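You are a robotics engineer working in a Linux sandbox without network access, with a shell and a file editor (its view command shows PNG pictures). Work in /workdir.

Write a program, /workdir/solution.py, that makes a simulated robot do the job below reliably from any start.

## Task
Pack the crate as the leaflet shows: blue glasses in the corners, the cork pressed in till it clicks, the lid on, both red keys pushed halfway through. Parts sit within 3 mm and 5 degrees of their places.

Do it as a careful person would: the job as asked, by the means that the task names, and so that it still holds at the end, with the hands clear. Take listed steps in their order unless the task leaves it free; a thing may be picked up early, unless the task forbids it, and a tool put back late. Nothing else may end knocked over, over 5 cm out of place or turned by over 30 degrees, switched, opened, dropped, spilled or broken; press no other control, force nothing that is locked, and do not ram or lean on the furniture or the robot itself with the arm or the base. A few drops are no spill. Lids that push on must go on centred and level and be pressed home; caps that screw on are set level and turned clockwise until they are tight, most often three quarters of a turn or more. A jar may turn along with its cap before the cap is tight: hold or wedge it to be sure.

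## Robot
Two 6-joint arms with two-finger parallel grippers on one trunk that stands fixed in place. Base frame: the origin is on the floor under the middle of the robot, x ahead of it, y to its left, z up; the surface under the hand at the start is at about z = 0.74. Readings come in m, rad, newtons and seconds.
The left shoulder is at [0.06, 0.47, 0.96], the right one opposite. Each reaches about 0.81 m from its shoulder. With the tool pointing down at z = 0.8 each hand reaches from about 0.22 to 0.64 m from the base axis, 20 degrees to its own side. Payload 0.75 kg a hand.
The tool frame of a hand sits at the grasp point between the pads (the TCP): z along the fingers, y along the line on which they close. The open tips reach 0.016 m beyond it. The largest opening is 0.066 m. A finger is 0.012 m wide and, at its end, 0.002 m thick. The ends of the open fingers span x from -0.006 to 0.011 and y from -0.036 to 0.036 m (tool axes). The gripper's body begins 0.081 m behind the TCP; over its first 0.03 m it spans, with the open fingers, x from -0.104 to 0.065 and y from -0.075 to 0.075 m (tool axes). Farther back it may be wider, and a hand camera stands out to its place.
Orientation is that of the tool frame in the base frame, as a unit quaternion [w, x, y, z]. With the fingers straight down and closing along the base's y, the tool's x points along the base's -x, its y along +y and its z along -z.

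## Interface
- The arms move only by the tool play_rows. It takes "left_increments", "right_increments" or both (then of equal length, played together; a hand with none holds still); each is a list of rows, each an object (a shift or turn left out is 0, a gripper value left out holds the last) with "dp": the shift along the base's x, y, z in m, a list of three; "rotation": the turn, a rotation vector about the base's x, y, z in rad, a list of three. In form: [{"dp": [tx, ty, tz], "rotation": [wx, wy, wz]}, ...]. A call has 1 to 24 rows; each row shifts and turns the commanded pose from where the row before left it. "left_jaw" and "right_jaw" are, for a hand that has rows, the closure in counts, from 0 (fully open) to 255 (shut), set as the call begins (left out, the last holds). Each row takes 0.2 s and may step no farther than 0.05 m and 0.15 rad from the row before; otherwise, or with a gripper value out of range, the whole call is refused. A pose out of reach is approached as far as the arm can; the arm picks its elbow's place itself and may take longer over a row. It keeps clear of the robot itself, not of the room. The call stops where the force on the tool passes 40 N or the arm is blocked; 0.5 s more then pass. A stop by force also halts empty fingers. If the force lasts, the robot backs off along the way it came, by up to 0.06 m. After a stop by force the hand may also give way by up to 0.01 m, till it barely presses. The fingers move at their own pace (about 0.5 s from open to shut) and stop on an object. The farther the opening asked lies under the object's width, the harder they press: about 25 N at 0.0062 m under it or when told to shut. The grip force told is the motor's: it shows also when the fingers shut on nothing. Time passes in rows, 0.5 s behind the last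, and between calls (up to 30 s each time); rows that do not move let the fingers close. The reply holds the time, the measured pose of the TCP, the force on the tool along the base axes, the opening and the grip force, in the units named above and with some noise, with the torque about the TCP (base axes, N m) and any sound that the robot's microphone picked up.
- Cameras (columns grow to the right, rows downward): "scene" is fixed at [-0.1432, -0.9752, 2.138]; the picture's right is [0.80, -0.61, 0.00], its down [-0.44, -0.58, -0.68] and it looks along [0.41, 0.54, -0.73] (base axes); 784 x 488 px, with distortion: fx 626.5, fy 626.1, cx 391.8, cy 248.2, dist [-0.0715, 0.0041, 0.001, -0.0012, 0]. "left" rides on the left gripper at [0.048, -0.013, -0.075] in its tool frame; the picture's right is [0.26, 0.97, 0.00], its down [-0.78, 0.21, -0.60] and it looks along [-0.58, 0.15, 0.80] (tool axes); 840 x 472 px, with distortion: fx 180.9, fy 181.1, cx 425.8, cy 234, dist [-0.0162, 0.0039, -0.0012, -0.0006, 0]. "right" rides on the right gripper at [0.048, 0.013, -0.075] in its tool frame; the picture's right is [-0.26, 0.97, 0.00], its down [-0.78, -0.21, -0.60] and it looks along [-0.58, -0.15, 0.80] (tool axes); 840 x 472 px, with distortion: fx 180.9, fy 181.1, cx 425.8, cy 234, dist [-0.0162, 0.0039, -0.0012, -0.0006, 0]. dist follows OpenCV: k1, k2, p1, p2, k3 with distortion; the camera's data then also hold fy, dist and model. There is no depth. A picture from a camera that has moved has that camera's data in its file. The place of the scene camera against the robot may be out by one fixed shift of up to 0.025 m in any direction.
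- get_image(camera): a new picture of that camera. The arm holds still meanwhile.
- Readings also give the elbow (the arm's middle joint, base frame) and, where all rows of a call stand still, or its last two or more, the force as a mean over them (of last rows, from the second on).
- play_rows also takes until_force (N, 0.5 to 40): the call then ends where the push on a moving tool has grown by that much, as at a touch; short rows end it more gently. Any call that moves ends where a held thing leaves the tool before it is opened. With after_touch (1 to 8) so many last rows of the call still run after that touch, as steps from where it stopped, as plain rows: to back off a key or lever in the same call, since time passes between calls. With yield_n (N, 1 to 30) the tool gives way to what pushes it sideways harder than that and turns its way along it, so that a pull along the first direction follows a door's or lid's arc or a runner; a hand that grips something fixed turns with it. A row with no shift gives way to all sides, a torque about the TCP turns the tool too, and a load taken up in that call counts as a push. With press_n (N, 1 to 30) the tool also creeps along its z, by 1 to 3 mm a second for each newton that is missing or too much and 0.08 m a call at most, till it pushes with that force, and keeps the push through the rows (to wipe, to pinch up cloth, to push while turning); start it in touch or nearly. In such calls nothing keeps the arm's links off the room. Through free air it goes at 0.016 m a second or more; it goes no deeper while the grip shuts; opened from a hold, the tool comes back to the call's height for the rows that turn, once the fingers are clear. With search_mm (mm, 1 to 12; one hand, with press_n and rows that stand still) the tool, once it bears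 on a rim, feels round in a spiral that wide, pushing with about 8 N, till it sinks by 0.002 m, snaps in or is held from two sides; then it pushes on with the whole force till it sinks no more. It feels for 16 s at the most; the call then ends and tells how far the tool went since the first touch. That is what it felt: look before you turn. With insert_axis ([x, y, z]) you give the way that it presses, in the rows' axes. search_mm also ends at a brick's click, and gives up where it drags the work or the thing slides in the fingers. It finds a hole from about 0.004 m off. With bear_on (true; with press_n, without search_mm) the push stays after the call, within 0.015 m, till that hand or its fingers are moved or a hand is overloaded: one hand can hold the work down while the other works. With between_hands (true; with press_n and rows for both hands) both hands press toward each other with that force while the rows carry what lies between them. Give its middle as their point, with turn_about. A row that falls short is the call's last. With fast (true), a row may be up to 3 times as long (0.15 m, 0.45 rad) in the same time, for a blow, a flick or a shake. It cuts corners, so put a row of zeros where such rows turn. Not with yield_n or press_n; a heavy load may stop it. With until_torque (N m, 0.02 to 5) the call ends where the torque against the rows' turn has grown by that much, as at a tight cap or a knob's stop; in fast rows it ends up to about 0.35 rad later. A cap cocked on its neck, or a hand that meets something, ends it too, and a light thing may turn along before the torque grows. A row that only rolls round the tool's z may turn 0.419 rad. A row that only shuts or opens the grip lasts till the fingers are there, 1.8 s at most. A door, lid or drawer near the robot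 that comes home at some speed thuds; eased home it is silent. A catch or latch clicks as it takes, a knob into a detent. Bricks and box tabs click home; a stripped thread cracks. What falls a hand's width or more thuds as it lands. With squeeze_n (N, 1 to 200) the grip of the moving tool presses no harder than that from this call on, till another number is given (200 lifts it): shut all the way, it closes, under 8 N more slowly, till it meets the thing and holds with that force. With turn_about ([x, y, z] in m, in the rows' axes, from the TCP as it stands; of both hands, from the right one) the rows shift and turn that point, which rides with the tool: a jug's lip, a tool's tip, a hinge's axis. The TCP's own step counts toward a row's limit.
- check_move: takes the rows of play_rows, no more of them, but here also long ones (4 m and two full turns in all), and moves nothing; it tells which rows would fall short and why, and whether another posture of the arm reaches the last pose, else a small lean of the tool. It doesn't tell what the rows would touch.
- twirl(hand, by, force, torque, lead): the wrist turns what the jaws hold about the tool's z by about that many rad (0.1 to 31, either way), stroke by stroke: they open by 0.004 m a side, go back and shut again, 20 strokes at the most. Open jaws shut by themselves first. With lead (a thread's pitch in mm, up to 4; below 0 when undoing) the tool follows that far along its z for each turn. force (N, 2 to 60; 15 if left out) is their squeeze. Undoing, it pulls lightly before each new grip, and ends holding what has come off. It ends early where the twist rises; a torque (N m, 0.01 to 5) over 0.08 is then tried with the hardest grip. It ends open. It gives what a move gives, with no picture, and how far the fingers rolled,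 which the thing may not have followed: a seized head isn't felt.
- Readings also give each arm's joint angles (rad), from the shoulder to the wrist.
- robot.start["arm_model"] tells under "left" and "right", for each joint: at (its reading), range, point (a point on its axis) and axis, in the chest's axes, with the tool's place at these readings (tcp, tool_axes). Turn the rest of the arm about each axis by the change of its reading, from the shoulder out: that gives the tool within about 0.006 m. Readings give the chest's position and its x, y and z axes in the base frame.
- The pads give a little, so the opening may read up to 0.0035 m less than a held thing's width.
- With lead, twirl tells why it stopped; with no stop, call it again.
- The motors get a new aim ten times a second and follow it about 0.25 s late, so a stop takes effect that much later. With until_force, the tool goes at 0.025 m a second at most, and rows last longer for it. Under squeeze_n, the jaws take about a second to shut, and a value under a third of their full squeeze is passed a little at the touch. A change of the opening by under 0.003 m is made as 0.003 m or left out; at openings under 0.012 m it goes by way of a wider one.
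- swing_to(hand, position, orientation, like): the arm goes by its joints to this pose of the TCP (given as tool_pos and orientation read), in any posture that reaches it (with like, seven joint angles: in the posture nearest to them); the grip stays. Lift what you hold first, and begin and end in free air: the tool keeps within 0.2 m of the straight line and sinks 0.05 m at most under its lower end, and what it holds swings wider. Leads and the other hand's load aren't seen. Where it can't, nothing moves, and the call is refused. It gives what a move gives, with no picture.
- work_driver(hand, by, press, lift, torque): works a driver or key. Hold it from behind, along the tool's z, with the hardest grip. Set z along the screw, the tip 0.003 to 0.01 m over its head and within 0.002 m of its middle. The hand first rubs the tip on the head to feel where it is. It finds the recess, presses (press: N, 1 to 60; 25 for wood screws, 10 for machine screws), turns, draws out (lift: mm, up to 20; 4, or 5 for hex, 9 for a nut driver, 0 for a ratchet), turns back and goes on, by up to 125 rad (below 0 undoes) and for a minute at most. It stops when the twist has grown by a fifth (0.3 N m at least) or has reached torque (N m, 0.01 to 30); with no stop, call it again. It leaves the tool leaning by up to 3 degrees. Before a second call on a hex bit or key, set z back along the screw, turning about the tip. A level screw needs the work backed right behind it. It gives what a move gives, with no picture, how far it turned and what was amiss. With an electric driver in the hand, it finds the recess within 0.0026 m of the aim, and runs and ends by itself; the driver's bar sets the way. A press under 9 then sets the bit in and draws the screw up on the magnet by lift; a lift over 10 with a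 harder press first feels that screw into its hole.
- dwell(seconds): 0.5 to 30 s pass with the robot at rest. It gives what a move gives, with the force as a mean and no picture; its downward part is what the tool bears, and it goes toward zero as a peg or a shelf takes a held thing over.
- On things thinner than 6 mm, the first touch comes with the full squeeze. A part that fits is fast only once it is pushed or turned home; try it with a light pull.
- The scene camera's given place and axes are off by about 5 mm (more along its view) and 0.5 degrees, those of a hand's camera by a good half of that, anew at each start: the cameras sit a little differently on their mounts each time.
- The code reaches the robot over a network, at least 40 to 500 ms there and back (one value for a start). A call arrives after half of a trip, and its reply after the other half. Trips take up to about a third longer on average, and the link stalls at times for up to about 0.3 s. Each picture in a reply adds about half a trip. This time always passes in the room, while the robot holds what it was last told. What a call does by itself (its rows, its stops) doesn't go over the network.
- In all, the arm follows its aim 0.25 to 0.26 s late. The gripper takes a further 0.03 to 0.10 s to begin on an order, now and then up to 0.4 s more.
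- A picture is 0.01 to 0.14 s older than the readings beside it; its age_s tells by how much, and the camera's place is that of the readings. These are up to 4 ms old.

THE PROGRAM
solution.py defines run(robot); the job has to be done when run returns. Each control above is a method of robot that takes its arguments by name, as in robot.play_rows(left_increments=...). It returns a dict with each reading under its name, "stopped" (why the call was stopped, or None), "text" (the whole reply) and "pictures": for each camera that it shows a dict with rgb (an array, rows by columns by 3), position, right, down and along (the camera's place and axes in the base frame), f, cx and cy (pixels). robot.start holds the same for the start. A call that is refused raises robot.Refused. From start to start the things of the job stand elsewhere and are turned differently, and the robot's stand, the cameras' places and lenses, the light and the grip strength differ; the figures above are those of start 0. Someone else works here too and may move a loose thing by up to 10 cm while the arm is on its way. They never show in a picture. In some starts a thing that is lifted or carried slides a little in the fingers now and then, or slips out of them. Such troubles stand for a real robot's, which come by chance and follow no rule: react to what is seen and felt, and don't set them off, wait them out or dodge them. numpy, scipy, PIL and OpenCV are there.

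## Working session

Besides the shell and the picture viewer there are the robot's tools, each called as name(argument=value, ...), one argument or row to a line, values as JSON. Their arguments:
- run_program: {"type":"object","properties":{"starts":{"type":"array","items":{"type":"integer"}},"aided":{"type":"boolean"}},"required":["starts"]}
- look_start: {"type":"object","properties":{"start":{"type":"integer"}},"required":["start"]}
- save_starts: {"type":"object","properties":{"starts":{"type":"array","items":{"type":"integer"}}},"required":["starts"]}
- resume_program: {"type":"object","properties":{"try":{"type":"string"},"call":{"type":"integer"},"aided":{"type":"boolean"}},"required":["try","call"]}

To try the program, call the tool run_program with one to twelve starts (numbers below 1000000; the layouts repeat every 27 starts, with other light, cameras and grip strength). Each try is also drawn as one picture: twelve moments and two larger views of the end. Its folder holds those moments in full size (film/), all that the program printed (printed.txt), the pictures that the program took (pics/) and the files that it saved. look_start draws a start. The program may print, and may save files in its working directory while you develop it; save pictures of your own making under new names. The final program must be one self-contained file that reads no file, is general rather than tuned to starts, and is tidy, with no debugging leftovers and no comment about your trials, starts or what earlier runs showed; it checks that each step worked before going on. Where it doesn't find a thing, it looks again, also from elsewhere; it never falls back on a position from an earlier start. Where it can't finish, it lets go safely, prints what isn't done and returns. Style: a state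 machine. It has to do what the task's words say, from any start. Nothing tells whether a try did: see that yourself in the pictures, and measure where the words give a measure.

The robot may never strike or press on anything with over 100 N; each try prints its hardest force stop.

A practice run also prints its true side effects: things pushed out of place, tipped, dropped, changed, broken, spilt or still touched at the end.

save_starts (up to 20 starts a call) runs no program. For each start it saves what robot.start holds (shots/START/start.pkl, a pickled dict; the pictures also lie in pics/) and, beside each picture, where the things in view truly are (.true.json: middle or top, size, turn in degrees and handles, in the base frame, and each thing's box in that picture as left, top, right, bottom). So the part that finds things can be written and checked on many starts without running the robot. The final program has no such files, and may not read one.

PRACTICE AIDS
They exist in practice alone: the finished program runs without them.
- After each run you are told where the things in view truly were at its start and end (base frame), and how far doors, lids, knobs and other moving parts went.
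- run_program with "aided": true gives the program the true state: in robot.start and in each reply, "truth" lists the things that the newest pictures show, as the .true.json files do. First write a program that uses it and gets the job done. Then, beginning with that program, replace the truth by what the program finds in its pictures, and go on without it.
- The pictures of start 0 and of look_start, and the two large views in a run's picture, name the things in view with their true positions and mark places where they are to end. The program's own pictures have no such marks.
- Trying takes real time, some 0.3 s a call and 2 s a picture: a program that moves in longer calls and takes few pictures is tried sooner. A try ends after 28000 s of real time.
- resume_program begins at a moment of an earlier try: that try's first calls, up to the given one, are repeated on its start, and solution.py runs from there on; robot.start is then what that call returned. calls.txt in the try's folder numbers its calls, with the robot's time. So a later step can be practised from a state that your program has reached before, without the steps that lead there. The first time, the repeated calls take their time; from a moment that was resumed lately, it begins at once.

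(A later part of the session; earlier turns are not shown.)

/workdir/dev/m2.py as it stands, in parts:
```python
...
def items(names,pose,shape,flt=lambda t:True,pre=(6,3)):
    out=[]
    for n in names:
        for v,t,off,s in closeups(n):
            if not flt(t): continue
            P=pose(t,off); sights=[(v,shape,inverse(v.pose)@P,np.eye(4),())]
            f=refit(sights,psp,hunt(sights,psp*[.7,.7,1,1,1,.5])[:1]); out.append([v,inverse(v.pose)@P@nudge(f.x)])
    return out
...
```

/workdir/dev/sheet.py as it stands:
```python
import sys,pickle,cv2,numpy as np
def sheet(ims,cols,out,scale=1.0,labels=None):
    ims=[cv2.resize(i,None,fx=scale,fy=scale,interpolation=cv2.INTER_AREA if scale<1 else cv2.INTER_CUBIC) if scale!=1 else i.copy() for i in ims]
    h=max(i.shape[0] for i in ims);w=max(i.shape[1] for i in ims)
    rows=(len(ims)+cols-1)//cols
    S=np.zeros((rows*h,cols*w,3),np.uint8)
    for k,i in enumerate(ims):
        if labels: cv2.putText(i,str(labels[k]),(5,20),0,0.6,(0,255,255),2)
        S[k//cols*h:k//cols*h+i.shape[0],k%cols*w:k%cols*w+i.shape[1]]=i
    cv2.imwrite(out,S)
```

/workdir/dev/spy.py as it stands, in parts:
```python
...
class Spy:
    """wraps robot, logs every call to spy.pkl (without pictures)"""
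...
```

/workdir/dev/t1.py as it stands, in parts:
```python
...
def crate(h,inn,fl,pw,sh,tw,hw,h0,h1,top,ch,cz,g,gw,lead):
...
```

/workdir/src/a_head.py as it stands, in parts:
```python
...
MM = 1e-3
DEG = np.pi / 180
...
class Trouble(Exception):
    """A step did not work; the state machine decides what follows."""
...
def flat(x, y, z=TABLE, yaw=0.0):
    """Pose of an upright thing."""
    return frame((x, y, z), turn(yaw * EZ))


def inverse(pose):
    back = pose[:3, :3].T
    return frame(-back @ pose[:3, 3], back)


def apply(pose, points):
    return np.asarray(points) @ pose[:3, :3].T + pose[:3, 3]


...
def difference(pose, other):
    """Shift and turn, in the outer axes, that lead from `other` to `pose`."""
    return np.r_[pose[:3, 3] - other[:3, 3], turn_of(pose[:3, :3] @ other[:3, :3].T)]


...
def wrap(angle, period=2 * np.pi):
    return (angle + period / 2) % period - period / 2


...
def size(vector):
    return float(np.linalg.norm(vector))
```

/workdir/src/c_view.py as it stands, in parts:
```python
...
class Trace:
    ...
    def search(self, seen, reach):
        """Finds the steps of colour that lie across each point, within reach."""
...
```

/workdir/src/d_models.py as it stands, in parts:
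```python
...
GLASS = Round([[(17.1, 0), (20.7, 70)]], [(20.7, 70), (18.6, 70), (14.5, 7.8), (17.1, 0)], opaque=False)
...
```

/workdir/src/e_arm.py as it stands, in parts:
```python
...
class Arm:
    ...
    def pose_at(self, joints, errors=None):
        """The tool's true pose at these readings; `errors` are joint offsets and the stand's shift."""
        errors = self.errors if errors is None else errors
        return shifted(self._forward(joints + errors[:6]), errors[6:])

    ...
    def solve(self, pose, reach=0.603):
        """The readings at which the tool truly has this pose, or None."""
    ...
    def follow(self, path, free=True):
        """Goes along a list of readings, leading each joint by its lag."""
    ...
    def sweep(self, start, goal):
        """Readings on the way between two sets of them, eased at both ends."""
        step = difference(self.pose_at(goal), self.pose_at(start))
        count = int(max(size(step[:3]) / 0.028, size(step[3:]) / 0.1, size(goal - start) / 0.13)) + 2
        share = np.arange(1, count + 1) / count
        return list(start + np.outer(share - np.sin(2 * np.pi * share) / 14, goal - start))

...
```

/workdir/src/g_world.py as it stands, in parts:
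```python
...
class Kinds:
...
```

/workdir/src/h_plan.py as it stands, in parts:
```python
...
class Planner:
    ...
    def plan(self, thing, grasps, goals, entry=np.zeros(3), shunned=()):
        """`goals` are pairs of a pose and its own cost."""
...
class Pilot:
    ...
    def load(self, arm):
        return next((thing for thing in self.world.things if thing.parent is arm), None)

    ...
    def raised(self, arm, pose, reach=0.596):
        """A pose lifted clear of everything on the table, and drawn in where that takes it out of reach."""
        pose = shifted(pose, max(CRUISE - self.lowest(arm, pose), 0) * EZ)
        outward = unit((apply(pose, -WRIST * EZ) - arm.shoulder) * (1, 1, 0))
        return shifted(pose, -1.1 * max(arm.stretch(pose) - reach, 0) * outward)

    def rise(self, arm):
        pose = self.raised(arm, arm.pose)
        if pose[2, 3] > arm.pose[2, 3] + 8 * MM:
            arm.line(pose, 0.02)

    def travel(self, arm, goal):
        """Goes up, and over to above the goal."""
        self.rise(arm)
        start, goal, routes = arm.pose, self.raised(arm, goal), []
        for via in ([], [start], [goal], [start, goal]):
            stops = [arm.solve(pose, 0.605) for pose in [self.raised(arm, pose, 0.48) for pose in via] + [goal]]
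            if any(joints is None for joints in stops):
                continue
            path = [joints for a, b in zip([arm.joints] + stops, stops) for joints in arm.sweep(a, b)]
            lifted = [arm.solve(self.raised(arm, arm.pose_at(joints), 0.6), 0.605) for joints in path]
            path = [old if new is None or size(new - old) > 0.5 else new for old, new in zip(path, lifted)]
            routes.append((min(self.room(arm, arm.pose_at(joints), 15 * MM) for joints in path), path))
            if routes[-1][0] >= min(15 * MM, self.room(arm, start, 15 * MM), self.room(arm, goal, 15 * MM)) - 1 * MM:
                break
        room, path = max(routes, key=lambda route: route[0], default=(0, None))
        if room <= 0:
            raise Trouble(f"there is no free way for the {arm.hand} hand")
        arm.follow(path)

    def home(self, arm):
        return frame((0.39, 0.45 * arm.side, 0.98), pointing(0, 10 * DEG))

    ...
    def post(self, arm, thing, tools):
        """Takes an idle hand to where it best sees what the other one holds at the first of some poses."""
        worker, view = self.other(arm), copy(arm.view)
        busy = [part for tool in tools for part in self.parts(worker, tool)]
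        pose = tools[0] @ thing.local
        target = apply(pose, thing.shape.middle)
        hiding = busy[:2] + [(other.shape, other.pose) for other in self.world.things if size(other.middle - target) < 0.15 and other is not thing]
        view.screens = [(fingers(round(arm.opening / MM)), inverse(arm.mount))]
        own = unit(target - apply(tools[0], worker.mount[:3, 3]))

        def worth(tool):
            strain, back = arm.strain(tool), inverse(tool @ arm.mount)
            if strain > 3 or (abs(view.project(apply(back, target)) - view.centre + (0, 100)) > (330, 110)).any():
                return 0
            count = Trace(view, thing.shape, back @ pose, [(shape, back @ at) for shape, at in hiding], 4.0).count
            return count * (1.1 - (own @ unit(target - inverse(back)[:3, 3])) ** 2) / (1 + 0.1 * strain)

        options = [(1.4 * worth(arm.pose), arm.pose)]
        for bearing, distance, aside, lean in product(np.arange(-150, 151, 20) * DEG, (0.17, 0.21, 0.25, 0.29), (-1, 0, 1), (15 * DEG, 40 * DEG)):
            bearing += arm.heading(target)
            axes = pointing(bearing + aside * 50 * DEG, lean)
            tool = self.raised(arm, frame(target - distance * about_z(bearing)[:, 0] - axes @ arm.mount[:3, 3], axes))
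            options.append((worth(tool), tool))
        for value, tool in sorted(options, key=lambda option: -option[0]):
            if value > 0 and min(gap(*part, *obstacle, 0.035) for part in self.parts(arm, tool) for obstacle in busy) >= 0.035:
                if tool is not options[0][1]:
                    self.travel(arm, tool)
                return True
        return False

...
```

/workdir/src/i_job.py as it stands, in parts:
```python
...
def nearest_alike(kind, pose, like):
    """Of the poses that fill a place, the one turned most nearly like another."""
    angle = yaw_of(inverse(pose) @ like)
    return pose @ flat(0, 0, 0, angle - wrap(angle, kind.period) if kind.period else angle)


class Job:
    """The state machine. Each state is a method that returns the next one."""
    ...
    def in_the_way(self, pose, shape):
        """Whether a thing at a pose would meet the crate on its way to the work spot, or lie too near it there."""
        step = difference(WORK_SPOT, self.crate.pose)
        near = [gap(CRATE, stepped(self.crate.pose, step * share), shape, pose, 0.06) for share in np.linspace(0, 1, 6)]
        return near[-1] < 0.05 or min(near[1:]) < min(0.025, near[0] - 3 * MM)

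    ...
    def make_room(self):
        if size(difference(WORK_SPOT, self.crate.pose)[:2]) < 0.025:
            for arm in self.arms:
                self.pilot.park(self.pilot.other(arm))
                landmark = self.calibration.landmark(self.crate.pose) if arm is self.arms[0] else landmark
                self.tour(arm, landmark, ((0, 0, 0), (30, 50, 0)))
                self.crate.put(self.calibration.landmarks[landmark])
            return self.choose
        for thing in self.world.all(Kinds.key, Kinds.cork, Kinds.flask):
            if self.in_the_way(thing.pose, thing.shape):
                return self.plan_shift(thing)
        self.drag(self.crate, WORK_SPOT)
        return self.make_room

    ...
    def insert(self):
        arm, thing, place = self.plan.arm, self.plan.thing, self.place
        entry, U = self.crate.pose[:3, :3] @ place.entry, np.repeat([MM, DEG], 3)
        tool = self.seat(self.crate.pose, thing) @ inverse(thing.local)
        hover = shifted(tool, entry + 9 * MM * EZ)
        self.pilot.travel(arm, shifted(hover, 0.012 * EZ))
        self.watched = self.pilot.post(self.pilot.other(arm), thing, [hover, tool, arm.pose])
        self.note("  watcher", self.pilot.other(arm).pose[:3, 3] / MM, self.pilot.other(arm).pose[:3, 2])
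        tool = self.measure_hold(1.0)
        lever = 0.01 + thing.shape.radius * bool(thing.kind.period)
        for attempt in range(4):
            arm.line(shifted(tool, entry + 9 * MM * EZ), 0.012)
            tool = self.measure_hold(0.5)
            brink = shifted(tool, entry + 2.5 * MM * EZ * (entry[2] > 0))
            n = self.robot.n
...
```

```bash
cd /workdir && cat src/c_view.py src/f_calib.py; cat dev/x2.py dev/spy.py build.py dev/pics.py
```

```text
# ---------------------------------------------------------------- pictures


Tint = namedtuple("Tint", "hue width saturation value")


class Picture:
    """Colours, and the fields that are worked out from them."""

    def __init__(self, colour):
        self.colour = colour
        self._fields = {}

    def sample(self, pixels, image=None):
        """Colours at an array of rows by columns of pixels."""
        pixels = pixels.astype(np.float32)
        image = self.colour if image is None else image
        return cv2.remap(image, pixels[..., 0], pixels[..., 1], cv2.INTER_LINEAR, borderMode=cv2.BORDER_REPLICATE)

    def stain(self, tint):
        """How much each pixel has a tint, from 0 to 1."""
        if tint not in self._fields:
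            if "hsv" not in self._fields:
                self._fields["hsv"] = cv2.cvtColor(self.colour, cv2.COLOR_RGB2HSV)
            hue, saturation, value = np.moveaxis(self._fields["hsv"], 2, 0)
            match = np.minimum.reduce([(tint.width - abs(wrap(hue - tint.hue, 360))) / (0.4 * tint.width),
                                       (saturation - tint.saturation) / 0.12, (value - tint.value) / 0.04])
            self._fields[tint] = (match + 0.5).clip(0, 1).astype(np.float32)
        return self._fields[tint]

    def grain(self, blur):
        """The direction of the picture's edges as a doubled angle, blurred."""
        if 0 not in self._fields:
            level = self.colour.mean(2, keepdims=True) + 0.12
            dx = cv2.Sobel(self.colour, -1, 1, 0, scale=1 / 8) / level
            dy = cv2.Sobel(self.colour, -1, 0, 1, scale=1 / 8) / level
            xx, yy, xy = (dx * dx).sum(2), (dy * dy).sum(2), (dx * dy).sum(2)
            self._fields[0] = np.dstack([xx - yy, 2 * xy]) / (xx + yy + 0.05**2)[..., None]
        if blur not in self._fields:
            self._fields[blur] = cv2.GaussianBlur(self._fields[0], (0, 0), blur) * max(1.0, 0.8 * blur)
        return self._fields[blur]


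class View(Picture):
    """A picture with its lens. `pose` is the camera's place, as well as it is known."""

    def __init__(self, data):
        self.rgb = np.asarray(data["rgb"])
        self.focal = np.array([data["f"], data.get("fy", data["f"])], float)
        self.centre = np.array([data["cx"], data["cy"]], float)
        self.lens = np.array(data.get("dist", np.zeros(5)), float)
        u, _, v = np.linalg.svd(np.array([data["right"], data["down"], data["along"]], float).T)
        self.pose = frame(data["position"], u @ v)
        self.limits = np.array(self.rgb.shape[1::-1]) - 1
        self.screens = []
        super().__init__(self._balanced())

    def _balanced(self):
        """The picture scaled so that the room's grey is neutral and 0.5 bright."""
        colour = self.rgb.astype(np.float32)
        few = colour[::6, ::6].reshape(-1, 3)
        grey = np.ones(3)
        for spread in (0.3, 0.2, 0.12):
            scaled = few / grey * grey.mean()
            top = scaled.max(1) + 1
            plain = scaled[top - scaled.min(1) < spread * top]
            if len(plain) > 50:
                light = plain.sum(1)
                low, high = np.percentile(light, (60, 90))
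                grey = plain[(light >= low) & (light <= high)].mean(0) * grey / grey.mean()
        return cv2.GaussianBlur(colour * (0.5 / grey).astype(np.float32), (0, 0), 0.6)

    def project(self, points):
        """Pixels of points given in the camera's axes."""
        depth = np.maximum(points[..., 2], 1e-4)
        x, y = (points[..., 0] / depth).clip(-4, 4), (points[..., 1] / depth).clip(-4, 4)
        k1, k2, p1, p2, k3 = self.lens.tolist()
        r2 = x * x + y * y
        radial = 1 + r2 * (k1 + r2 * (k2 + r2 * k3))
        u = x * radial + 2 * p1 * x * y + p2 * (r2 + 2 * x * x)
        v = y * radial + p1 * (r2 + 2 * y * y) + 2 * p2 * x * y
        return np.stack([u * float(self.focal[0]) + float(self.centre[0]), v * float(self.focal[1]) + float(self.centre[1])], -1)

    def pixels(self, points):
        """Pixels of points given in the room's axes."""
        return self.project(apply(inverse(self.pose), points))

    def rays(self, pixels):
        """Lines of sight in the camera's axes."""
        matrix = np.array([[self.focal[0], 0, self.centre[0]], [0, self.focal[1], self.centre[1]], [0, 0, 1]])
        pixels = np.asarray(pixels, float).reshape(-1, 1, 2)
        plain = cv2.undistortPointsIter(pixels, matrix, self.lens, None, None, (3, 30, 1e-8))[:, 0]
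        return np.c_[plain, np.ones(len(plain))]

    def on_level(self, pixels, height):
        """Where lines of sight meet a level plane."""
        rays = self.rays(pixels) @ self.pose[:3, :3].T
        return self.pose[:3, 3] + rays * (height - self.pose[2, 3]) / np.minimum(rays[:, 2:], -1e-6)

    def shows(self, points, others=()):
        """Which points, in the camera's axes, lie in the picture and not behind the hands or other shapes."""
        pixels = self.project(points)
        good = (points[:, 2] > 0.01) & (pixels >= 3).all(1) & (pixels <= self.limits - 3).all(1)
        for shapes, margin in ((self.screens, 1.2 * MM), (others, -0.25 * MM)):
            for shape, pose in shapes:
                back = inverse(pose)
                good[good] = ~shape.hides(back[:3, 3], apply(back, points[good]), margin)
        return good


class Trace:
    """Points along the visible edges of a shape in one view, and the picture's edges near them."""

    def __init__(self, view, shape, seen, others=(), spacing=5.0):
        """`seen` is the shape's pose in the camera's axes; `others` are shapes with such poses."""
        self.view, self.shape = view, shape
        eye = inverse(seen)[:3, 3]
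        edges = shape.outline(eye)
        lengths = np.linalg.norm(edges[:, 1] - edges[:, 0], axis=1)
        ranges = np.linalg.norm(edges.mean(1) - eye, axis=1)
        counts = np.clip(np.round(lengths / ranges * view.focal[0] / spacing), lengths > 0, 40).astype(int)
        index = np.repeat(np.arange(len(edges)), counts)
        share = np.concatenate([(np.arange(n) + 0.5) / n for n in counts])
        points = edges[index, 0] + share[:, None] * (edges[index, 1] - edges[index, 0])
        good = view.shows(apply(seen, points), others)
        if shape.opaque:
            good[good] = ~shape.hides(eye, points[good], -0.25 * MM)
        self.index, self.share, self.points = index[good], share[good], points[good]
        self.ahead = self.points + 0.5 * MM * unit(edges[self.index, 1] - edges[self.index, 0])
        self.count = len(self.points)

    def locate(self, seen):
        self.origin = self.view.project(apply(seen, self.points))
        self.tangent = unit(self.view.project(apply(seen, self.ahead)) - self.origin)
        self.normal = self.tangent[:, ::-1] * (1, -1)

    def scores(self, poses, blur):
        """How well the picture's edges run along the points, for many poses at once."""
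        pixels = self.view.project(spread_out(poses, np.r_[self.points, self.ahead]))
        origin = pixels[:, :self.count]
        along = unit(pixels[:, self.count:] - origin)
        grain = self.view.sample(origin, self.view.grain(blur))
        match = grain[..., 0] * (along[..., 1] ** 2 - along[..., 0] ** 2) - grain[..., 1] * 2 * along[..., 0] * along[..., 1]
        return (match.clip(-0.2, 0.8) * ((origin > 0) & (origin < self.view.limits)).all(2)).mean(1)

    def search(self, seen, reach):
        """Finds the steps of colour that lie across each point, within reach."""
        self.locate(seen)
        offsets = np.arange(-reach - 1.5, reach + 1.6, 0.5)
        line = self.origin[:, None] + offsets[:, None] * self.normal[:, None]
        profile = sum(self.view.sample(line + k * self.tangent[:, None]) for k in (-1.5, -0.5, 0.5, 1.5)) / 4
        slope = np.linalg.norm(profile[:, 2:] - profile[:, :-2], axis=2)
        before, here, after = slope[:, :-2], slope[:, 1:-1], slope[:, 2:]
        strength = here / (profile[:, 2:-2].mean(2) + 0.12)
        strength = np.where((here >= before) & (here > after), strength**2 / (strength**2 + 0.07**2), 0)
        spots = offsets[2:-2] + 0.25 * (before - after) / np.minimum(before - 2 * here + after, -1e-9)
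        best = np.argsort(-strength, axis=1)[:, :6]
        self.spots = np.take_along_axis(spots, best, 1).clip(-reach - 1, reach + 1)
        self.strength = np.take_along_axis(strength, best, 1)
        self.strength[self.strength < 0.08] = 0
        self.weight = np.ones(self.count)
        for a, b in cKDTree(self.origin).query_pairs(3.5):
            gap = abs((self.origin[a] - self.origin[b]) @ self.normal[a])
            if self.index[a] != self.index[b] and 0.4 < gap < 2.2 and abs(self.tangent[a] @ self.tangent[b]) > 0.9:
                self.weight[[a, b]] = 0.15

    def offsets(self, seen):
        return ((self.view.project(apply(seen, self.points)) - self.origin) * self.normal).sum(1)

    def pull(self, offsets, width):
        """For each point, how far the likely step lies from it, and how sure that is."""
        gaps = self.spots - offsets[:, None]
        odds = self.strength * np.exp(-0.5 * (gaps / width) ** 2)
        total = odds.sum(1)
        return (odds * gaps).sum(1) / (total + 1e-9), self.weight * total / (total + 0.15)


class Patch:
    """Points that should have a shape's tint in one view, and points round it that should not."""

    def __init__(self, view, shape, tint, seen, others=()):
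        self.view, self.image = view, view.stain(tint)
        inner, outer = shape.cloud
        eye = inverse(seen)[:3, 3]
        outer = outer[~shape.hides(eye, eye + 3 * (outer - eye), 0.006 * size(eye))][:70]
        self.inner, self.outer = (points[view.shows(apply(seen, points), others)] for points in (inner, outer))
        self.share = len(self.inner) / len(inner)

    def means(self, poses):
        """The mean tint inside and outside, for many poses at once."""
        return [self.view.sample(self.view.project(spread_out(poses, points)), self.image).mean(1)
                if len(points) > 3 else np.zeros(len(poses)) for points in (self.inner, self.outer)]


def spread_out(poses, points):
    """The points under each of many poses."""
    return (points @ poses[:, :3, :3].transpose(0, 2, 1) + poses[:, None, :3, 3]).astype(np.float32)


def hunt(sights, spread, tint=None, count=500):
    """Searches for the six numbers x at which shapes best match pictures; gives a few, best first.

    A sight is (view, shape, outer, inner, others): the shape's pose in the camera's axes is outer x inner.
    """
    random = np.random.default_rng(count)
    traces = [(Trace(view, shape, outer @ inner, others, 9.0), outer, inner) for view, shape, outer, inner, others in sights]
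    traces = [entry for entry in traces if entry[0].count >= 3]
    patches = [(Patch(view, shape, tint, outer @ inner, others), outer, inner) for view, shape, outer, inner, others in sights if tint]
    steps = random.normal(size=(2 * count, 6)) * spread
    steps[0] = 0
    for blur, shrink, colour in ((4, 0.35, 0.6), (2.5, 0.17, 0.4), (1.6, 0.08, 0.3), (1.1, 0, 0.2)):
        moves = np.tile(np.eye(4), (len(steps), 1, 1))
        moves[:, :3, :3], moves[:, :3, 3] = Rotation.from_rotvec(steps[:, 3:]).as_matrix(), steps[:, :3]
        score = -0.002 * ((steps / spread) ** 2).sum(1)
        for trace, outer, inner in traces:
            score += trace.scores(outer @ moves @ inner, blur) * trace.count / sum(t.count for t, _, _ in traces)
        for patch, outer, inner in patches:
            inside, outside = patch.means(outer @ moves @ inner)
            score += colour * (inside - 0.7 * outside) * patch.share / (sum(p.share for p, _, _ in patches) + 1e-6)
        best = steps[np.argsort(-score)[:count // 20]]
        steps = np.r_[best, best[random.integers(len(best), size=count)] + random.normal(size=(count, 6)) * spread * shrink]
    return best


class Fit:
    """Fits numbers, each with a prior spread about zero, so that shapes lie on a picture's edges.

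    `scene(x)` lists (view, shape, pose in that camera's axes, other shapes that may hide it).
    """

    def __init__(self, scene, spread, start=None):
        self.scene, self.spread = scene, np.array(spread, float)
        self.x = np.zeros(len(self.spread)) if start is None else np.array(start, float)
        self.support, self.count, self.supports = 0.0, 0, []
        self.covariance = np.diag(self.spread**2)

    def refine(self, reaches=(6, 3)):
        for reach in reaches:
            parts = self.scene(self.x)
            traces = [Trace(view, shape, seen, others) for view, shape, seen, others in parts]
            used = [k for k, trace in enumerate(traces) if trace.count >= 3]
            if not used:
                self.support, self.count, self.supports = 0.0, 0, [0.0] * len(parts)
                return self
            for k in used:
                traces[k].search(parts[k][2], reach)

            def offsets(x):
                now = self.scene(x)
                return [traces[k].offsets(now[k][2]) for k in used]

            base = np.concatenate(offsets(self.x))
            slopes = np.array([(np.concatenate(offsets(self.x + step)) - base) * 100 for step in np.diag(self.spread) / 100]).T
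            for width in np.geomspace(max(reach / 2, 0.8), max(reach / 8, 0.6), 7):
                pulls = [traces[k].pull(offset, width) for k, offset in zip(used, offsets(self.x))]
                gaps, weights = (np.concatenate(part) for part in zip(*pulls))
                weighted = slopes.T * weights / (1.5 * width) ** 2
                normal = weighted @ slopes + np.eye(len(self.x))
                self.x = self.x + self.spread * np.linalg.solve(normal, weighted @ gaps - self.x / self.spread)
        self.covariance = np.linalg.inv(normal) * np.outer(self.spread, self.spread)
        self.supports = [0.0] * len(parts)
        for k, (_, weight) in zip(used, pulls):
            self.supports[k] = weight.sum() / traces[k].weight.sum()
        self.traces, self.count = traces, len(weights)
        self.support = weights.sum() / sum(traces[k].weight.sum() for k in used)
        return self
# ---------------------------------------------------------------- calibration

Sighting = namedtuple("Sighting", "arm joints seen root landmark")


def refit(sights, spread, starts, reaches=(6, 3, 2.5)):
    """The best edge fit of a hunt's sights from several starting points."""
    def scene(x):
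        return [(view, shape, outer @ nudge(x) @ inner, others) for view, shape, outer, inner, others in sights]
    fits = [Fit(scene, spread, start).refine(reaches[:-1]) for start in starts]
    return max(fits, key=lambda fit: fit.support).refine(reaches[-1:])


def measure_mount(arm, views):
    """Finds where the camera truly sits on the gripper, from the fingers in its pictures."""
    shape = marked_fingers(arm.opening)
    for view in views:
        view.screens = []
    sights = [(view, shape, inverse(arm.mount), np.eye(4), ()) for view in views]
    spread = np.r_[[3 * MM] * 3, [0.25 * DEG] * 3]
    fit = refit(sights, spread, hunt(sights, spread)[[0, 4, 12]])
    if fit.support > 0.45:
        lopsided = np.array([0.25 * MM, -0.35 * MM * arm.side, 0, -0.05 * DEG * arm.side, -0.2 * DEG, 0])
        arm.mount = nudge(lopsided) @ inverse(nudge(fit.x)) @ arm.mount
    return fit


class Calibration:
    """Finds both arms' joint offsets from their pictures of things that stand level and still."""

    SPREAD = np.r_[np.array([1, 1, 1, 4, 4, 4]) * DEG, [10 * MM] * 3]

    def __init__(self, arms):
        self.arms, self.sightings, self.landmarks = arms, [], []

    def landmark(self, pose):
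        """Enters a thing whose height is known, and gives its number."""
        self.landmarks.append(pose)
        return len(self.landmarks) - 1

    def locate(self, view, shape, pose, spread, tint=None, others=()):
        """A sighting's numbers: the shape's pose in the camera's axes, and the root of its weight."""
        pivot = inverse(view.arm.mount)
        sights = [(view, shape, pivot, inverse(view.pose @ pivot) @ pose, others)]
        fit = refit(sights, 2 * spread + np.r_[[4 * MM] * 3, [2 * DEG] * 3], hunt(sights, spread, tint)[[0, 8]])
        floor = np.diag(np.r_[[0.4 * MM] * 3, [0.1 * DEG] * 3] ** 2)
        root = np.linalg.cholesky(np.linalg.inv(fit.covariance + floor)).T
        return nudge(fit.x) @ sights[0][3], root, fit

    def add(self, view, landmark, seen, root):
        self.sightings.append(Sighting(view.arm, view.joints, seen, root, landmark))

    def solve(self):
        arms = list(self.arms)

        def places(x):
            return [stepped(pose, [*step[:2], 0, 0, 0, step[2]]) for pose, step in zip(self.landmarks, x[18:].reshape(-1, 3))]

        def misses(x):
            poses = places(x)
            errors = {arm: x[9 * k:9 * k + 9] for k, arm in enumerate(arms)}
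            gaps = [s.root @ difference(inverse(s.arm.pose_at(s.joints, errors[s.arm])) @ poses[s.landmark] @ inverse(s.seen), np.eye(4))
                    for s in self.sightings]
            return np.r_[np.ravel(gaps), x[:18] / np.tile(self.SPREAD, 2), x[18:]]

        start = np.r_[arms[0].errors, arms[1].errors, np.zeros(3 * len(self.landmarks))]
        result = least_squares(misses, start, x_scale=0.01, loss="soft_l1", f_scale=2.0, max_nfev=15)
        self.landmarks = places(result.x)
        for k, arm in enumerate(arms):
            arm.errors = result.x[9 * k:9 * k + 9]
        return np.linalg.norm(result.fun[:6 * len(self.sightings)].reshape(-1, 6), axis=1)
import sys,time,pickle,traceback,os; sys.path.insert(0,'/workdir/dev')
from spy import Spy
np.set_printoptions(precision=1,suppress=True,linewidth=200,formatter={'float':lambda x:'%.1f'%x})
def run(robot):
    robot=Spy(robot); log=open('log.txt','w'); job=Job(robot)
    def note(*w): print('%4d %3d %4.0f'%(robot.n,robot.pics,robot.last['time']),*w,file=log,flush=True)
    job.note=note
    try: job.run()
    except Exception: note(traceback.format_exc())
    note('END cpu',time.process_time())
import pickle,numpy as np
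class Spy:
    """wraps robot, logs every call to spy.pkl (without pictures)"""
    def __init__(s,robot):
        s.r=robot; s.start=robot.start; s.Refused=robot.Refused; s.f=open('spy.pkl','wb'); s.last=robot.start; s.n=0; s.pics=0
        s.put('start',{},robot.start)
    def put(s,name,k,r):
        pickle.dump((name,k,{a:b for a,b in r.items() if a!='pictures'}),s.f); s.f.flush()
    def note(s,tag,**k): s.put('note',{'tag':tag},k)
    def __getattr__(s,name):
        f=getattr(s.r,name)
        def call(**k):
            r=f(**k); s.n+=1; s.pics+=name=='get_image'; s.put(name,k,r)
            if name!='get_image': s.last=r
            return r
        return call
def readspy(d):
    out=[]
    with open(d+'/spy.pkl','rb') as f:
        while True:
            try: out.append(pickle.load(f))
            except Exception: return out
"""python build.py [dev tail ...]: concatenates src/*.py (+ dev tails) into solution.py"""
import glob,sys
parts=[open(f).read().strip('\n') for f in sorted(glob.glob('/workdir/src/*.py'))+sys.argv[1:]]
open('/workdir/solution.py','w').write('\n\n\n'.join(parts)+'\n')
compile(open('/workdir/solution.py').read(),'solution.py','exec')
"""python pics.py run cols crop(x0,y0,x1,y1) scale n...  (n = picture count as in the log)"""
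from lib import *
import sys
def picpath(d,n): return [p for p in sorted(glob.glob(d+'/pics/*.png'),key=lambda p:int(os.path.basename(p).split('_')[0])) if not os.path.basename(p).startswith('000')][n-1]
if __name__=='__main__':
    d=glob.glob('/workdir/runs/'+sys.argv[1])[-1]; c=eval(sys.argv[3]); ns=list(map(int,sys.argv[5:]))
    grid('a',[zoom(loadview(picpath(d,n)).colour.clip(0,1)*255,*c,float(sys.argv[4]),.75,0) for n in ns],int(sys.argv[2]),[str(n) for n in ns])
```

```bash
cd /workdir && head -5 runs/012_start5/calls.txt | cut -c1-200; tail -3 runs/012_start5/calls.txt | cut -c1-200; ls runs/012_start5 | head -20; du -sh runs; df -h /workdir | tail -1; cat dev/lib.py | head -60; python - <<'E'
import json,glob
f=sorted(glob.glob('/workdir/shots/0/*.true.json')+glob.glob('/workdir/shots/0/*/*.true.json'))
print(f)
d=json.load(open([x for x in f if 'scene' in x][0]))
print(json.dumps(d)[:2500])
E
```

```text
1 2.0 s swing_to
2 3.9 s swing_to
3 7.2 s play_rows
4 7.6 s get_image
5 11.5 s play_rows
241 477.1 s play_rows
242 479.3 s play_rows
243 483.4 s play_rows
calls.txt
film
film.png
log.txt
pics
printed.txt
solution.py
spy.pkl
661M	runs
/dev/vda        252G  2.3G   79G   3% /
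import glob
for _f in sorted(glob.glob('/workdir/src/*.py')): exec(compile(open(_f).read(),_f,'exec'),globals())
import pickle,json,os,time
from util import zoom,save,lastrun
from sheet import sheet
def loadview(path):
    path=path[:-4] if path.endswith('.png') else path
    d=json.load(open(path+'.json')); d['rgb']=cv2.imread(path+'.png')[:,:,::-1].copy(); return View(d)
def overlay(view,parts,s=3,crop=None,gamma=.7,pad=20,maxw=None):
    pts=[]
    for shape,seen,*o in parts:
        t=Trace(view,shape,seen,o[0] if o else (),spacing=3)
        if t.count: pts.append(view.project(apply(seen,t.points)))
    P=np.concatenate(pts) if pts else np.array([[420.,230]])
    if crop is None:
        a=np.maximum(P.min(0)-pad,0).astype(int); b=np.minimum(P.max(0)+pad,view.limits+1).astype(int); crop=(*a,*b)
    if maxw: s=min(maxw/(crop[2]-crop[0]),maxw*.75/(crop[3]-crop[1]))
    im=zoom((view.colour.clip(0,1)*255),*crop,s,gamma,0)
    for k,p in enumerate(pts):
        for q in p: cv2.circle(im,tuple(np.round(((q-crop[:2]+.5)*s-.5)*16).astype(int)),14,[(255,0,255),(0,255,255),(0,255,0),(255,255,0),(255,255,255)][k%5],-1,cv2.LINE_AA,4)
    return im
def grid(name,ims,cols,labels=None): sheet([np.ascontiguousarray(i[:,:,::-1]) for i in ims],cols,f'/workdir/v/{name}.png',1.0,labels)
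def fitdims(build,D,items,free=None,reaches=(4,3,2,2),mk=lambda a:Shape(*a),psp=None):
    """items: list of [view,seen]; refines seen and dims jointly"""
    D=dict(D); free=free or list(D); psp=np.r_[[.005]*3,[3*DEG]*3] if psp is None else psp
    for reach in reaches:
        S=mk(build(**D)); Sd=[mk(build(**{**D,k:D[k]+.05})) for k in free]
        H=np.eye(len(free))/3.**2; g=np.zeros(len(free)); sup=[]
        for it in items:
            v,seen=it[:2]; oth=it[2] if len(it)>2 else ()
            f=Fit(lambda x:[(v,S,seen@nudge(x),oth)],psp).refine((reach,)); seen=it[1]=seen@nudge(f.x); sup.append(f.support)
            t=Trace(v,S,seen,oth,spacing=3)
            if t.count<5: continue
            t.search(seen,reach); gap,w=t.pull(np.zeros(t.count),max(.7,reach/2.5)); eye=inverse(seen)[:3,3]
            Jp=np.array([t.offsets(seen@nudge(e*1e-5))/1e-5 for e in np.eye(6)]).T
            Jd=[]
            for s in Sd:
                E=s.outline(eye); P=E[t.index,0]+t.share[:,None]*(E[t.index,1]-E[t.index,0])
                Jd.append(((v.project(apply(seen,P))-t.origin)*t.normal).sum(1)/.05)
            J=np.c_[Jp,np.array(Jd).T]; A=J.T@(J*w[:,None]); b=J.T@(w*gap); A[:6,:6]+=np.diag(1/psp**2)
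            K=A[6:,:6]@np.linalg.inv(A[:6,:6]); H+=A[6:,6:]-K@A[:6,6:]; g+=b[6:]-K@b[:6]
        d=np.linalg.solve(H,g)
        for k,e in zip(free,d): D[k]=round(float(D[k]+e),2)
        print(reach,round(np.mean(sup),3),{k:D[k] for k in free})
    print('sd',dict(zip(free,np.sqrt(np.diag(np.linalg.inv(H))).round(2).tolist())))
    return D
from spy import readspy
np.set_printoptions(precision=2,suppress=True,linewidth=170)
class FakeRobot:
    def __init__(s,start,d='/workdir/runs/008_start6'): s.start={**start,'pictures':{h:{**json.load(open(f'{d}/pics/000_{h}.json')),'rgb':np.full((472,840,3),99,np.uint8)} for h in HANDS}}
def loadrun(d):
    """-> arms, shots [(tag,note,hand,joints,opening,png)], truth"""
    L=readspy(d); arms={h:Arm(FakeRobot(L[0][2]),h) for h in HANDS}; shots=[]; tag=None; note={}; n=0; truth={}
    pics=[p for p in sorted(glob.glob(d+'/pics/*.png'),key=lambda p:int(os.path.basename(p).split('_')[0])) if not os.path.basename(p).startswith('000')]
    for name,k,r in L:
        for t in r.get('truth',[]): truth.setdefault((t['name'],tuple(t['centre'])),t)
        if name=='note':
            if k['tag']!='acc': tag,note=k['tag'],r
        elif name=='get_image':
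            a=arms[k['camera']]; shots.append((tag,note,a.hand,a.joints,a.opening,pics[n])); n+=1
['/workdir/shots/0/pics/000_left.true.json', '/workdir/shots/0/pics/000_right.true.json', '/workdir/shots/0/pics/000_scene.true.json']
{"time_s": 0.0, "things": [{"name": "plywood crate", "centre": [0.461, 0.06, 0.798], "size": [0.198, 0.18, 0.116], "yaw": -91.0, "tilt": 0, "foot_top_z": [0.74, 0.856], "box": [298, 234, 385, 302]}, {"name": "crate lid", "centre": [0.728, -0.242, 0.757], "size": [0.224, 0.18, 0.034], "yaw": -106.0, "tilt": 0, "foot_top_z": [0.74, 0.774], "box": [435, 255, 528, 332]}, {"name": "card divider", "centre": [0.526, 0.318, 0.769], "size": [0.168, 0.003, 0.042], "yaw": -92.0, "tilt": 0, "foot_top_z": [0.748, 0.79], "box": [299, 186, 315, 206]}, {"name": "card divider", "centre": [0.56, 0.317, 0.769], "size": [0.168, 0.003, 0.042], "yaw": -92.0, "tilt": 0, "foot_top_z": [0.748, 0.79], "box": [307, 183, 320, 202]}, {"name": "card divider", "centre": [0.594, 0.316, 0.769], "size": [0.168, 0.003, 0.042], "yaw": -92.0, "tilt": 180, "foot_top_z": [0.748, 0.79], "box": [317, 179, 324, 189]}, {"name": "card divider", "centre": [0.628, 0.315, 0.769], "size": [0.168, 0.003, 0.042], "yaw": -92.0, "tilt": 180, "foot_top_z": [0.748, 0.79], "box": [325, 175, 355, 208]}, {"name": "green flask", "centre": [0.445, 0.394, 0.777], "size": [0.046, 0.046, 0.058], "yaw": 161.0, "tilt": 0, "foot_top_z": [0.748, 0.806], "box": [270, 195, 283, 213]}, {"name": "red lid key", "centre": [0.481, 0.268, 0.756], "size": [0.054, 0.012, 0.016], "yaw": -78.0, "tilt": 0, "foot_top_z": [0.748, 0.764]}, {"name": "red lid key", "centre": [0.609, 0.089, 0.748], "size": [0.054, 0.012, 0.016], "yaw": 15.0, "tilt": 0, "foot_top_z": [0.74, 0.756], "box": [370, 234, 383, 248]}, {"name": "blue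 cordial glass", "centre": [0.548, -0.149, 0.779], "size": [0.042, 0.04, 0.07], "yaw": 80.0, "tilt": 0, "foot_top_z": [0.744, 0.814], "box": [403, 279, 419, 306]}, {"name": "blue cordial glass", "centre": [0.536, -0.214, 0.779], "size": [0.042, 0.04, 0.07], "yaw": 80.0, "tilt": 0, "foot_top_z": [0.744, 0.814], "box": [414, 296, 431, 323]}, {"name": "blue cordial glass", "centre": [0.524, -0.279, 0.779], "size": [0.042, 0.04, 0.07], "yaw": 80.0, "tilt": 0, "foot_top_z": [0.744, 0.814], "box": [426, 314, 443, 341]}, {"name": "blue cordial glass", "centre": [0.512, -0.344, 0.779], "size": [0.042, 0.04, 0.07], "yaw": 80.0, "tilt": 0, "foot_top_z": [0.744, 0.814], "box": [438, 333, 455, 360]}, {"name": "orange cordial glass", "centre": [0.483, -0.137, 0.779], "size": [0.042, 0.04, 0.07], "yaw": 80.0, "tilt": 0, "foot_top_z": [0.744, 0.814], "box": [381, 288, 397, 315]}, {"name": "orange cordial glass", "centre": [0.471, -0.2
```

```bash
cd /workdir && cat > dev/x3.py <<'E'
import sys,time,pickle,traceback,os,re; sys.path.insert(0,'/workdir/dev')
from spy import Spy
np.set_printoptions(precision=1,suppress=True,linewidth=200,formatter={'float':lambda x:'%.1f'%x})
def _save(job,state,path):
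    names={id(v):k for k,v in globals().items() if isinstance(v,(Shape,type))}; names.update({id(v):'Kinds.'+k for k,v in vars(Kinds).items() if isinstance(v,Kind)})
    class P(pickle.Pickler):
        def persistent_id(s,o):
            if o is job.robot: return 'robot'
            if isinstance(o,np.ndarray) and o.size>200000: return 'none'
            if getattr(o,'__name__','')=='note' and callable(o): return 'none'
            if isinstance(o,(Shape,type,Kind)) and id(o) in names: return names[id(o)]
    with open(path,'wb') as f: P(f).dump((job,state))
def _load(path,robot):
    class U(pickle.Unpickler):
        def persistent_load(s,k): return robot if k=='robot' else None if k=='none' else eval(k)
    return U(open(path,'rb')).load()
def run(robot):
    robot=Spy(robot); log=open('log.txt','w'); state=None
    def note(*w): print('%4d %3d %4.0f'%(robot.n,robot.pics,robot.last['time']),*w,file=log,flush=True)
    if robot.start.get('time',robot.start['pictures'] and 1)>0.5:
        start=re.search(r'start(\d+)',os.getcwd()).group(1)
        path=[l.strip() for l in open('/workdir/dev/resume.txt') if f'start{start}/' in l][-1]
        job,state=_load(path,robot); robot.n=int(os.path.basename(path).split('_')[0]); robot.last={'time':0}
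    else: job=Job(robot)
    job.note=note; os.makedirs('ck',exist_ok=True)
    def wrap_state(name):
        f=getattr(Job,name)
        def g(self):
            _save(self,name,'ck/%d_%s.pkl'%(robot.n,name)); r=f(self)
            if name in('check','put_down') and robot.truth:
                thing=self.plan.thing; T=robot.truth; c=[t for t in T if 'plywood crate' in t['name']]
                t=min((t for t in T if t['name']!='plywood crate'),key=lambda t:size(t['centre']-thing.middle))
                if c and name=='check':
                    C=nearest_alike(Kinds.crate,flat(*c[0]['centre'][:2],yaw=(c[0]['yaw']+90)*DEG),self.crate.pose)
                    note('  TRUE',t['name'],apply(inverse(C),t['centre'])/MM,'yaw',wrap(t['yaw']-c[0]['yaw'],180),'tilt',t['tilt'],'crate',difference(self.crate.pose,C)[[0,1,5]]/(MM,MM,DEG))
                else: note('  TRUE',t['name'],np.array(t['centre'])/MM,t['yaw'],t['tilt'])
            return r
        g.__name__=name; setattr(Job,name,g)
    for name in('make_room','choose','insert','check','put_down','recover','finish'): wrap_state(name)
    try: job.run(state and getattr(job,state))
    except Exception: note(traceback.format_exc())
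    note('END cpu',time.process_time())
E
python - <<'E'
import re
p='/workdir/dev/spy.py'; s=open(p).read()
s=s.replace("s.n=0; s.pics=0","s.n=0; s.pics=0; s.truth=None")
s=s.replace("            if name!='get_image': s.last=r","            if name!='get_image': s.last=r\n            elif r.get('truth'): s.truth=r['truth']")
open(p,'w').write(s)
p='/workdir/src/h_plan.py'; s=open(p).read()
old=s[s.index("    def travel(self, arm, goal):"):s.index("    def home(self, arm):")]
new='''    def route(self, arm, goal):
        """The readings on a way over to above the goal, and the room that it leaves."""
        start, goal, routes = arm.pose, self.raised(arm, goal), []
        for via in ([], [start], [goal], [start, goal]):
            stops = [arm.solve(pose, 0.605) for pose in [self.raised(arm, pose, 0.48) for pose in via] + [goal]]
            if any(joints is None for joints in stops):
                continue
            path = [joints for a, b in zip([arm.joints] + stops, stops) for joints in arm.sweep(a, b)]
            lifted = [arm.solve(self.raised(arm, arm.pose_at(joints), 0.6), 0.605) for joints in path]
            path = [old if new is None or size(new - old) > 0.5 else new for old, new in zip(path, lifted)]
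            routes.append((min(self.room(arm, arm.pose_at(joints), 25 * MM) for joints in path), path))
            if routes[-1][0] >= min(self.room(arm, start, 25 * MM), self.room(arm, goal, 25 * MM)) - 1 * MM:
                break
        return max(routes, key=lambda route: route[0], default=(0, None))

    def travel(self, arm, goal):
        """Goes up, and over to above the goal."""
        self.rise(arm)
        room, path = self.route(arm, goal)
        if room <= 0:
            raise Trouble(f"there is no free way for the {arm.hand} hand")
        arm.follow(path)

'''
s=s.replace(old,new)
s=s.replace('''                if tool is not options[0][1]:
                    self.travel(arm, tool)
                return True
''','''                if tool is options[0][1]:
                    return True
                room, path = self.route(arm, tool)
                if room >= 20 * MM:
                    arm.follow(path)
                    return True
''')
open(p,'w').write(s)
p='/workdir/src/i_job.py'; s=open(p).read()
s=s.replace("            if self.in_the_way(thing.pose, thing.shape):","            if thing not in self.packed and self.in_the_way(thing.pose, thing.shape):")
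s=s.replace("self.watched = self.pilot.post(","self.watched = thing.shape is not GLASS and self.pilot.post(")
open(p,'w').write(s)
E
python build.py dev/x3.py
```

```text
(no output)
```

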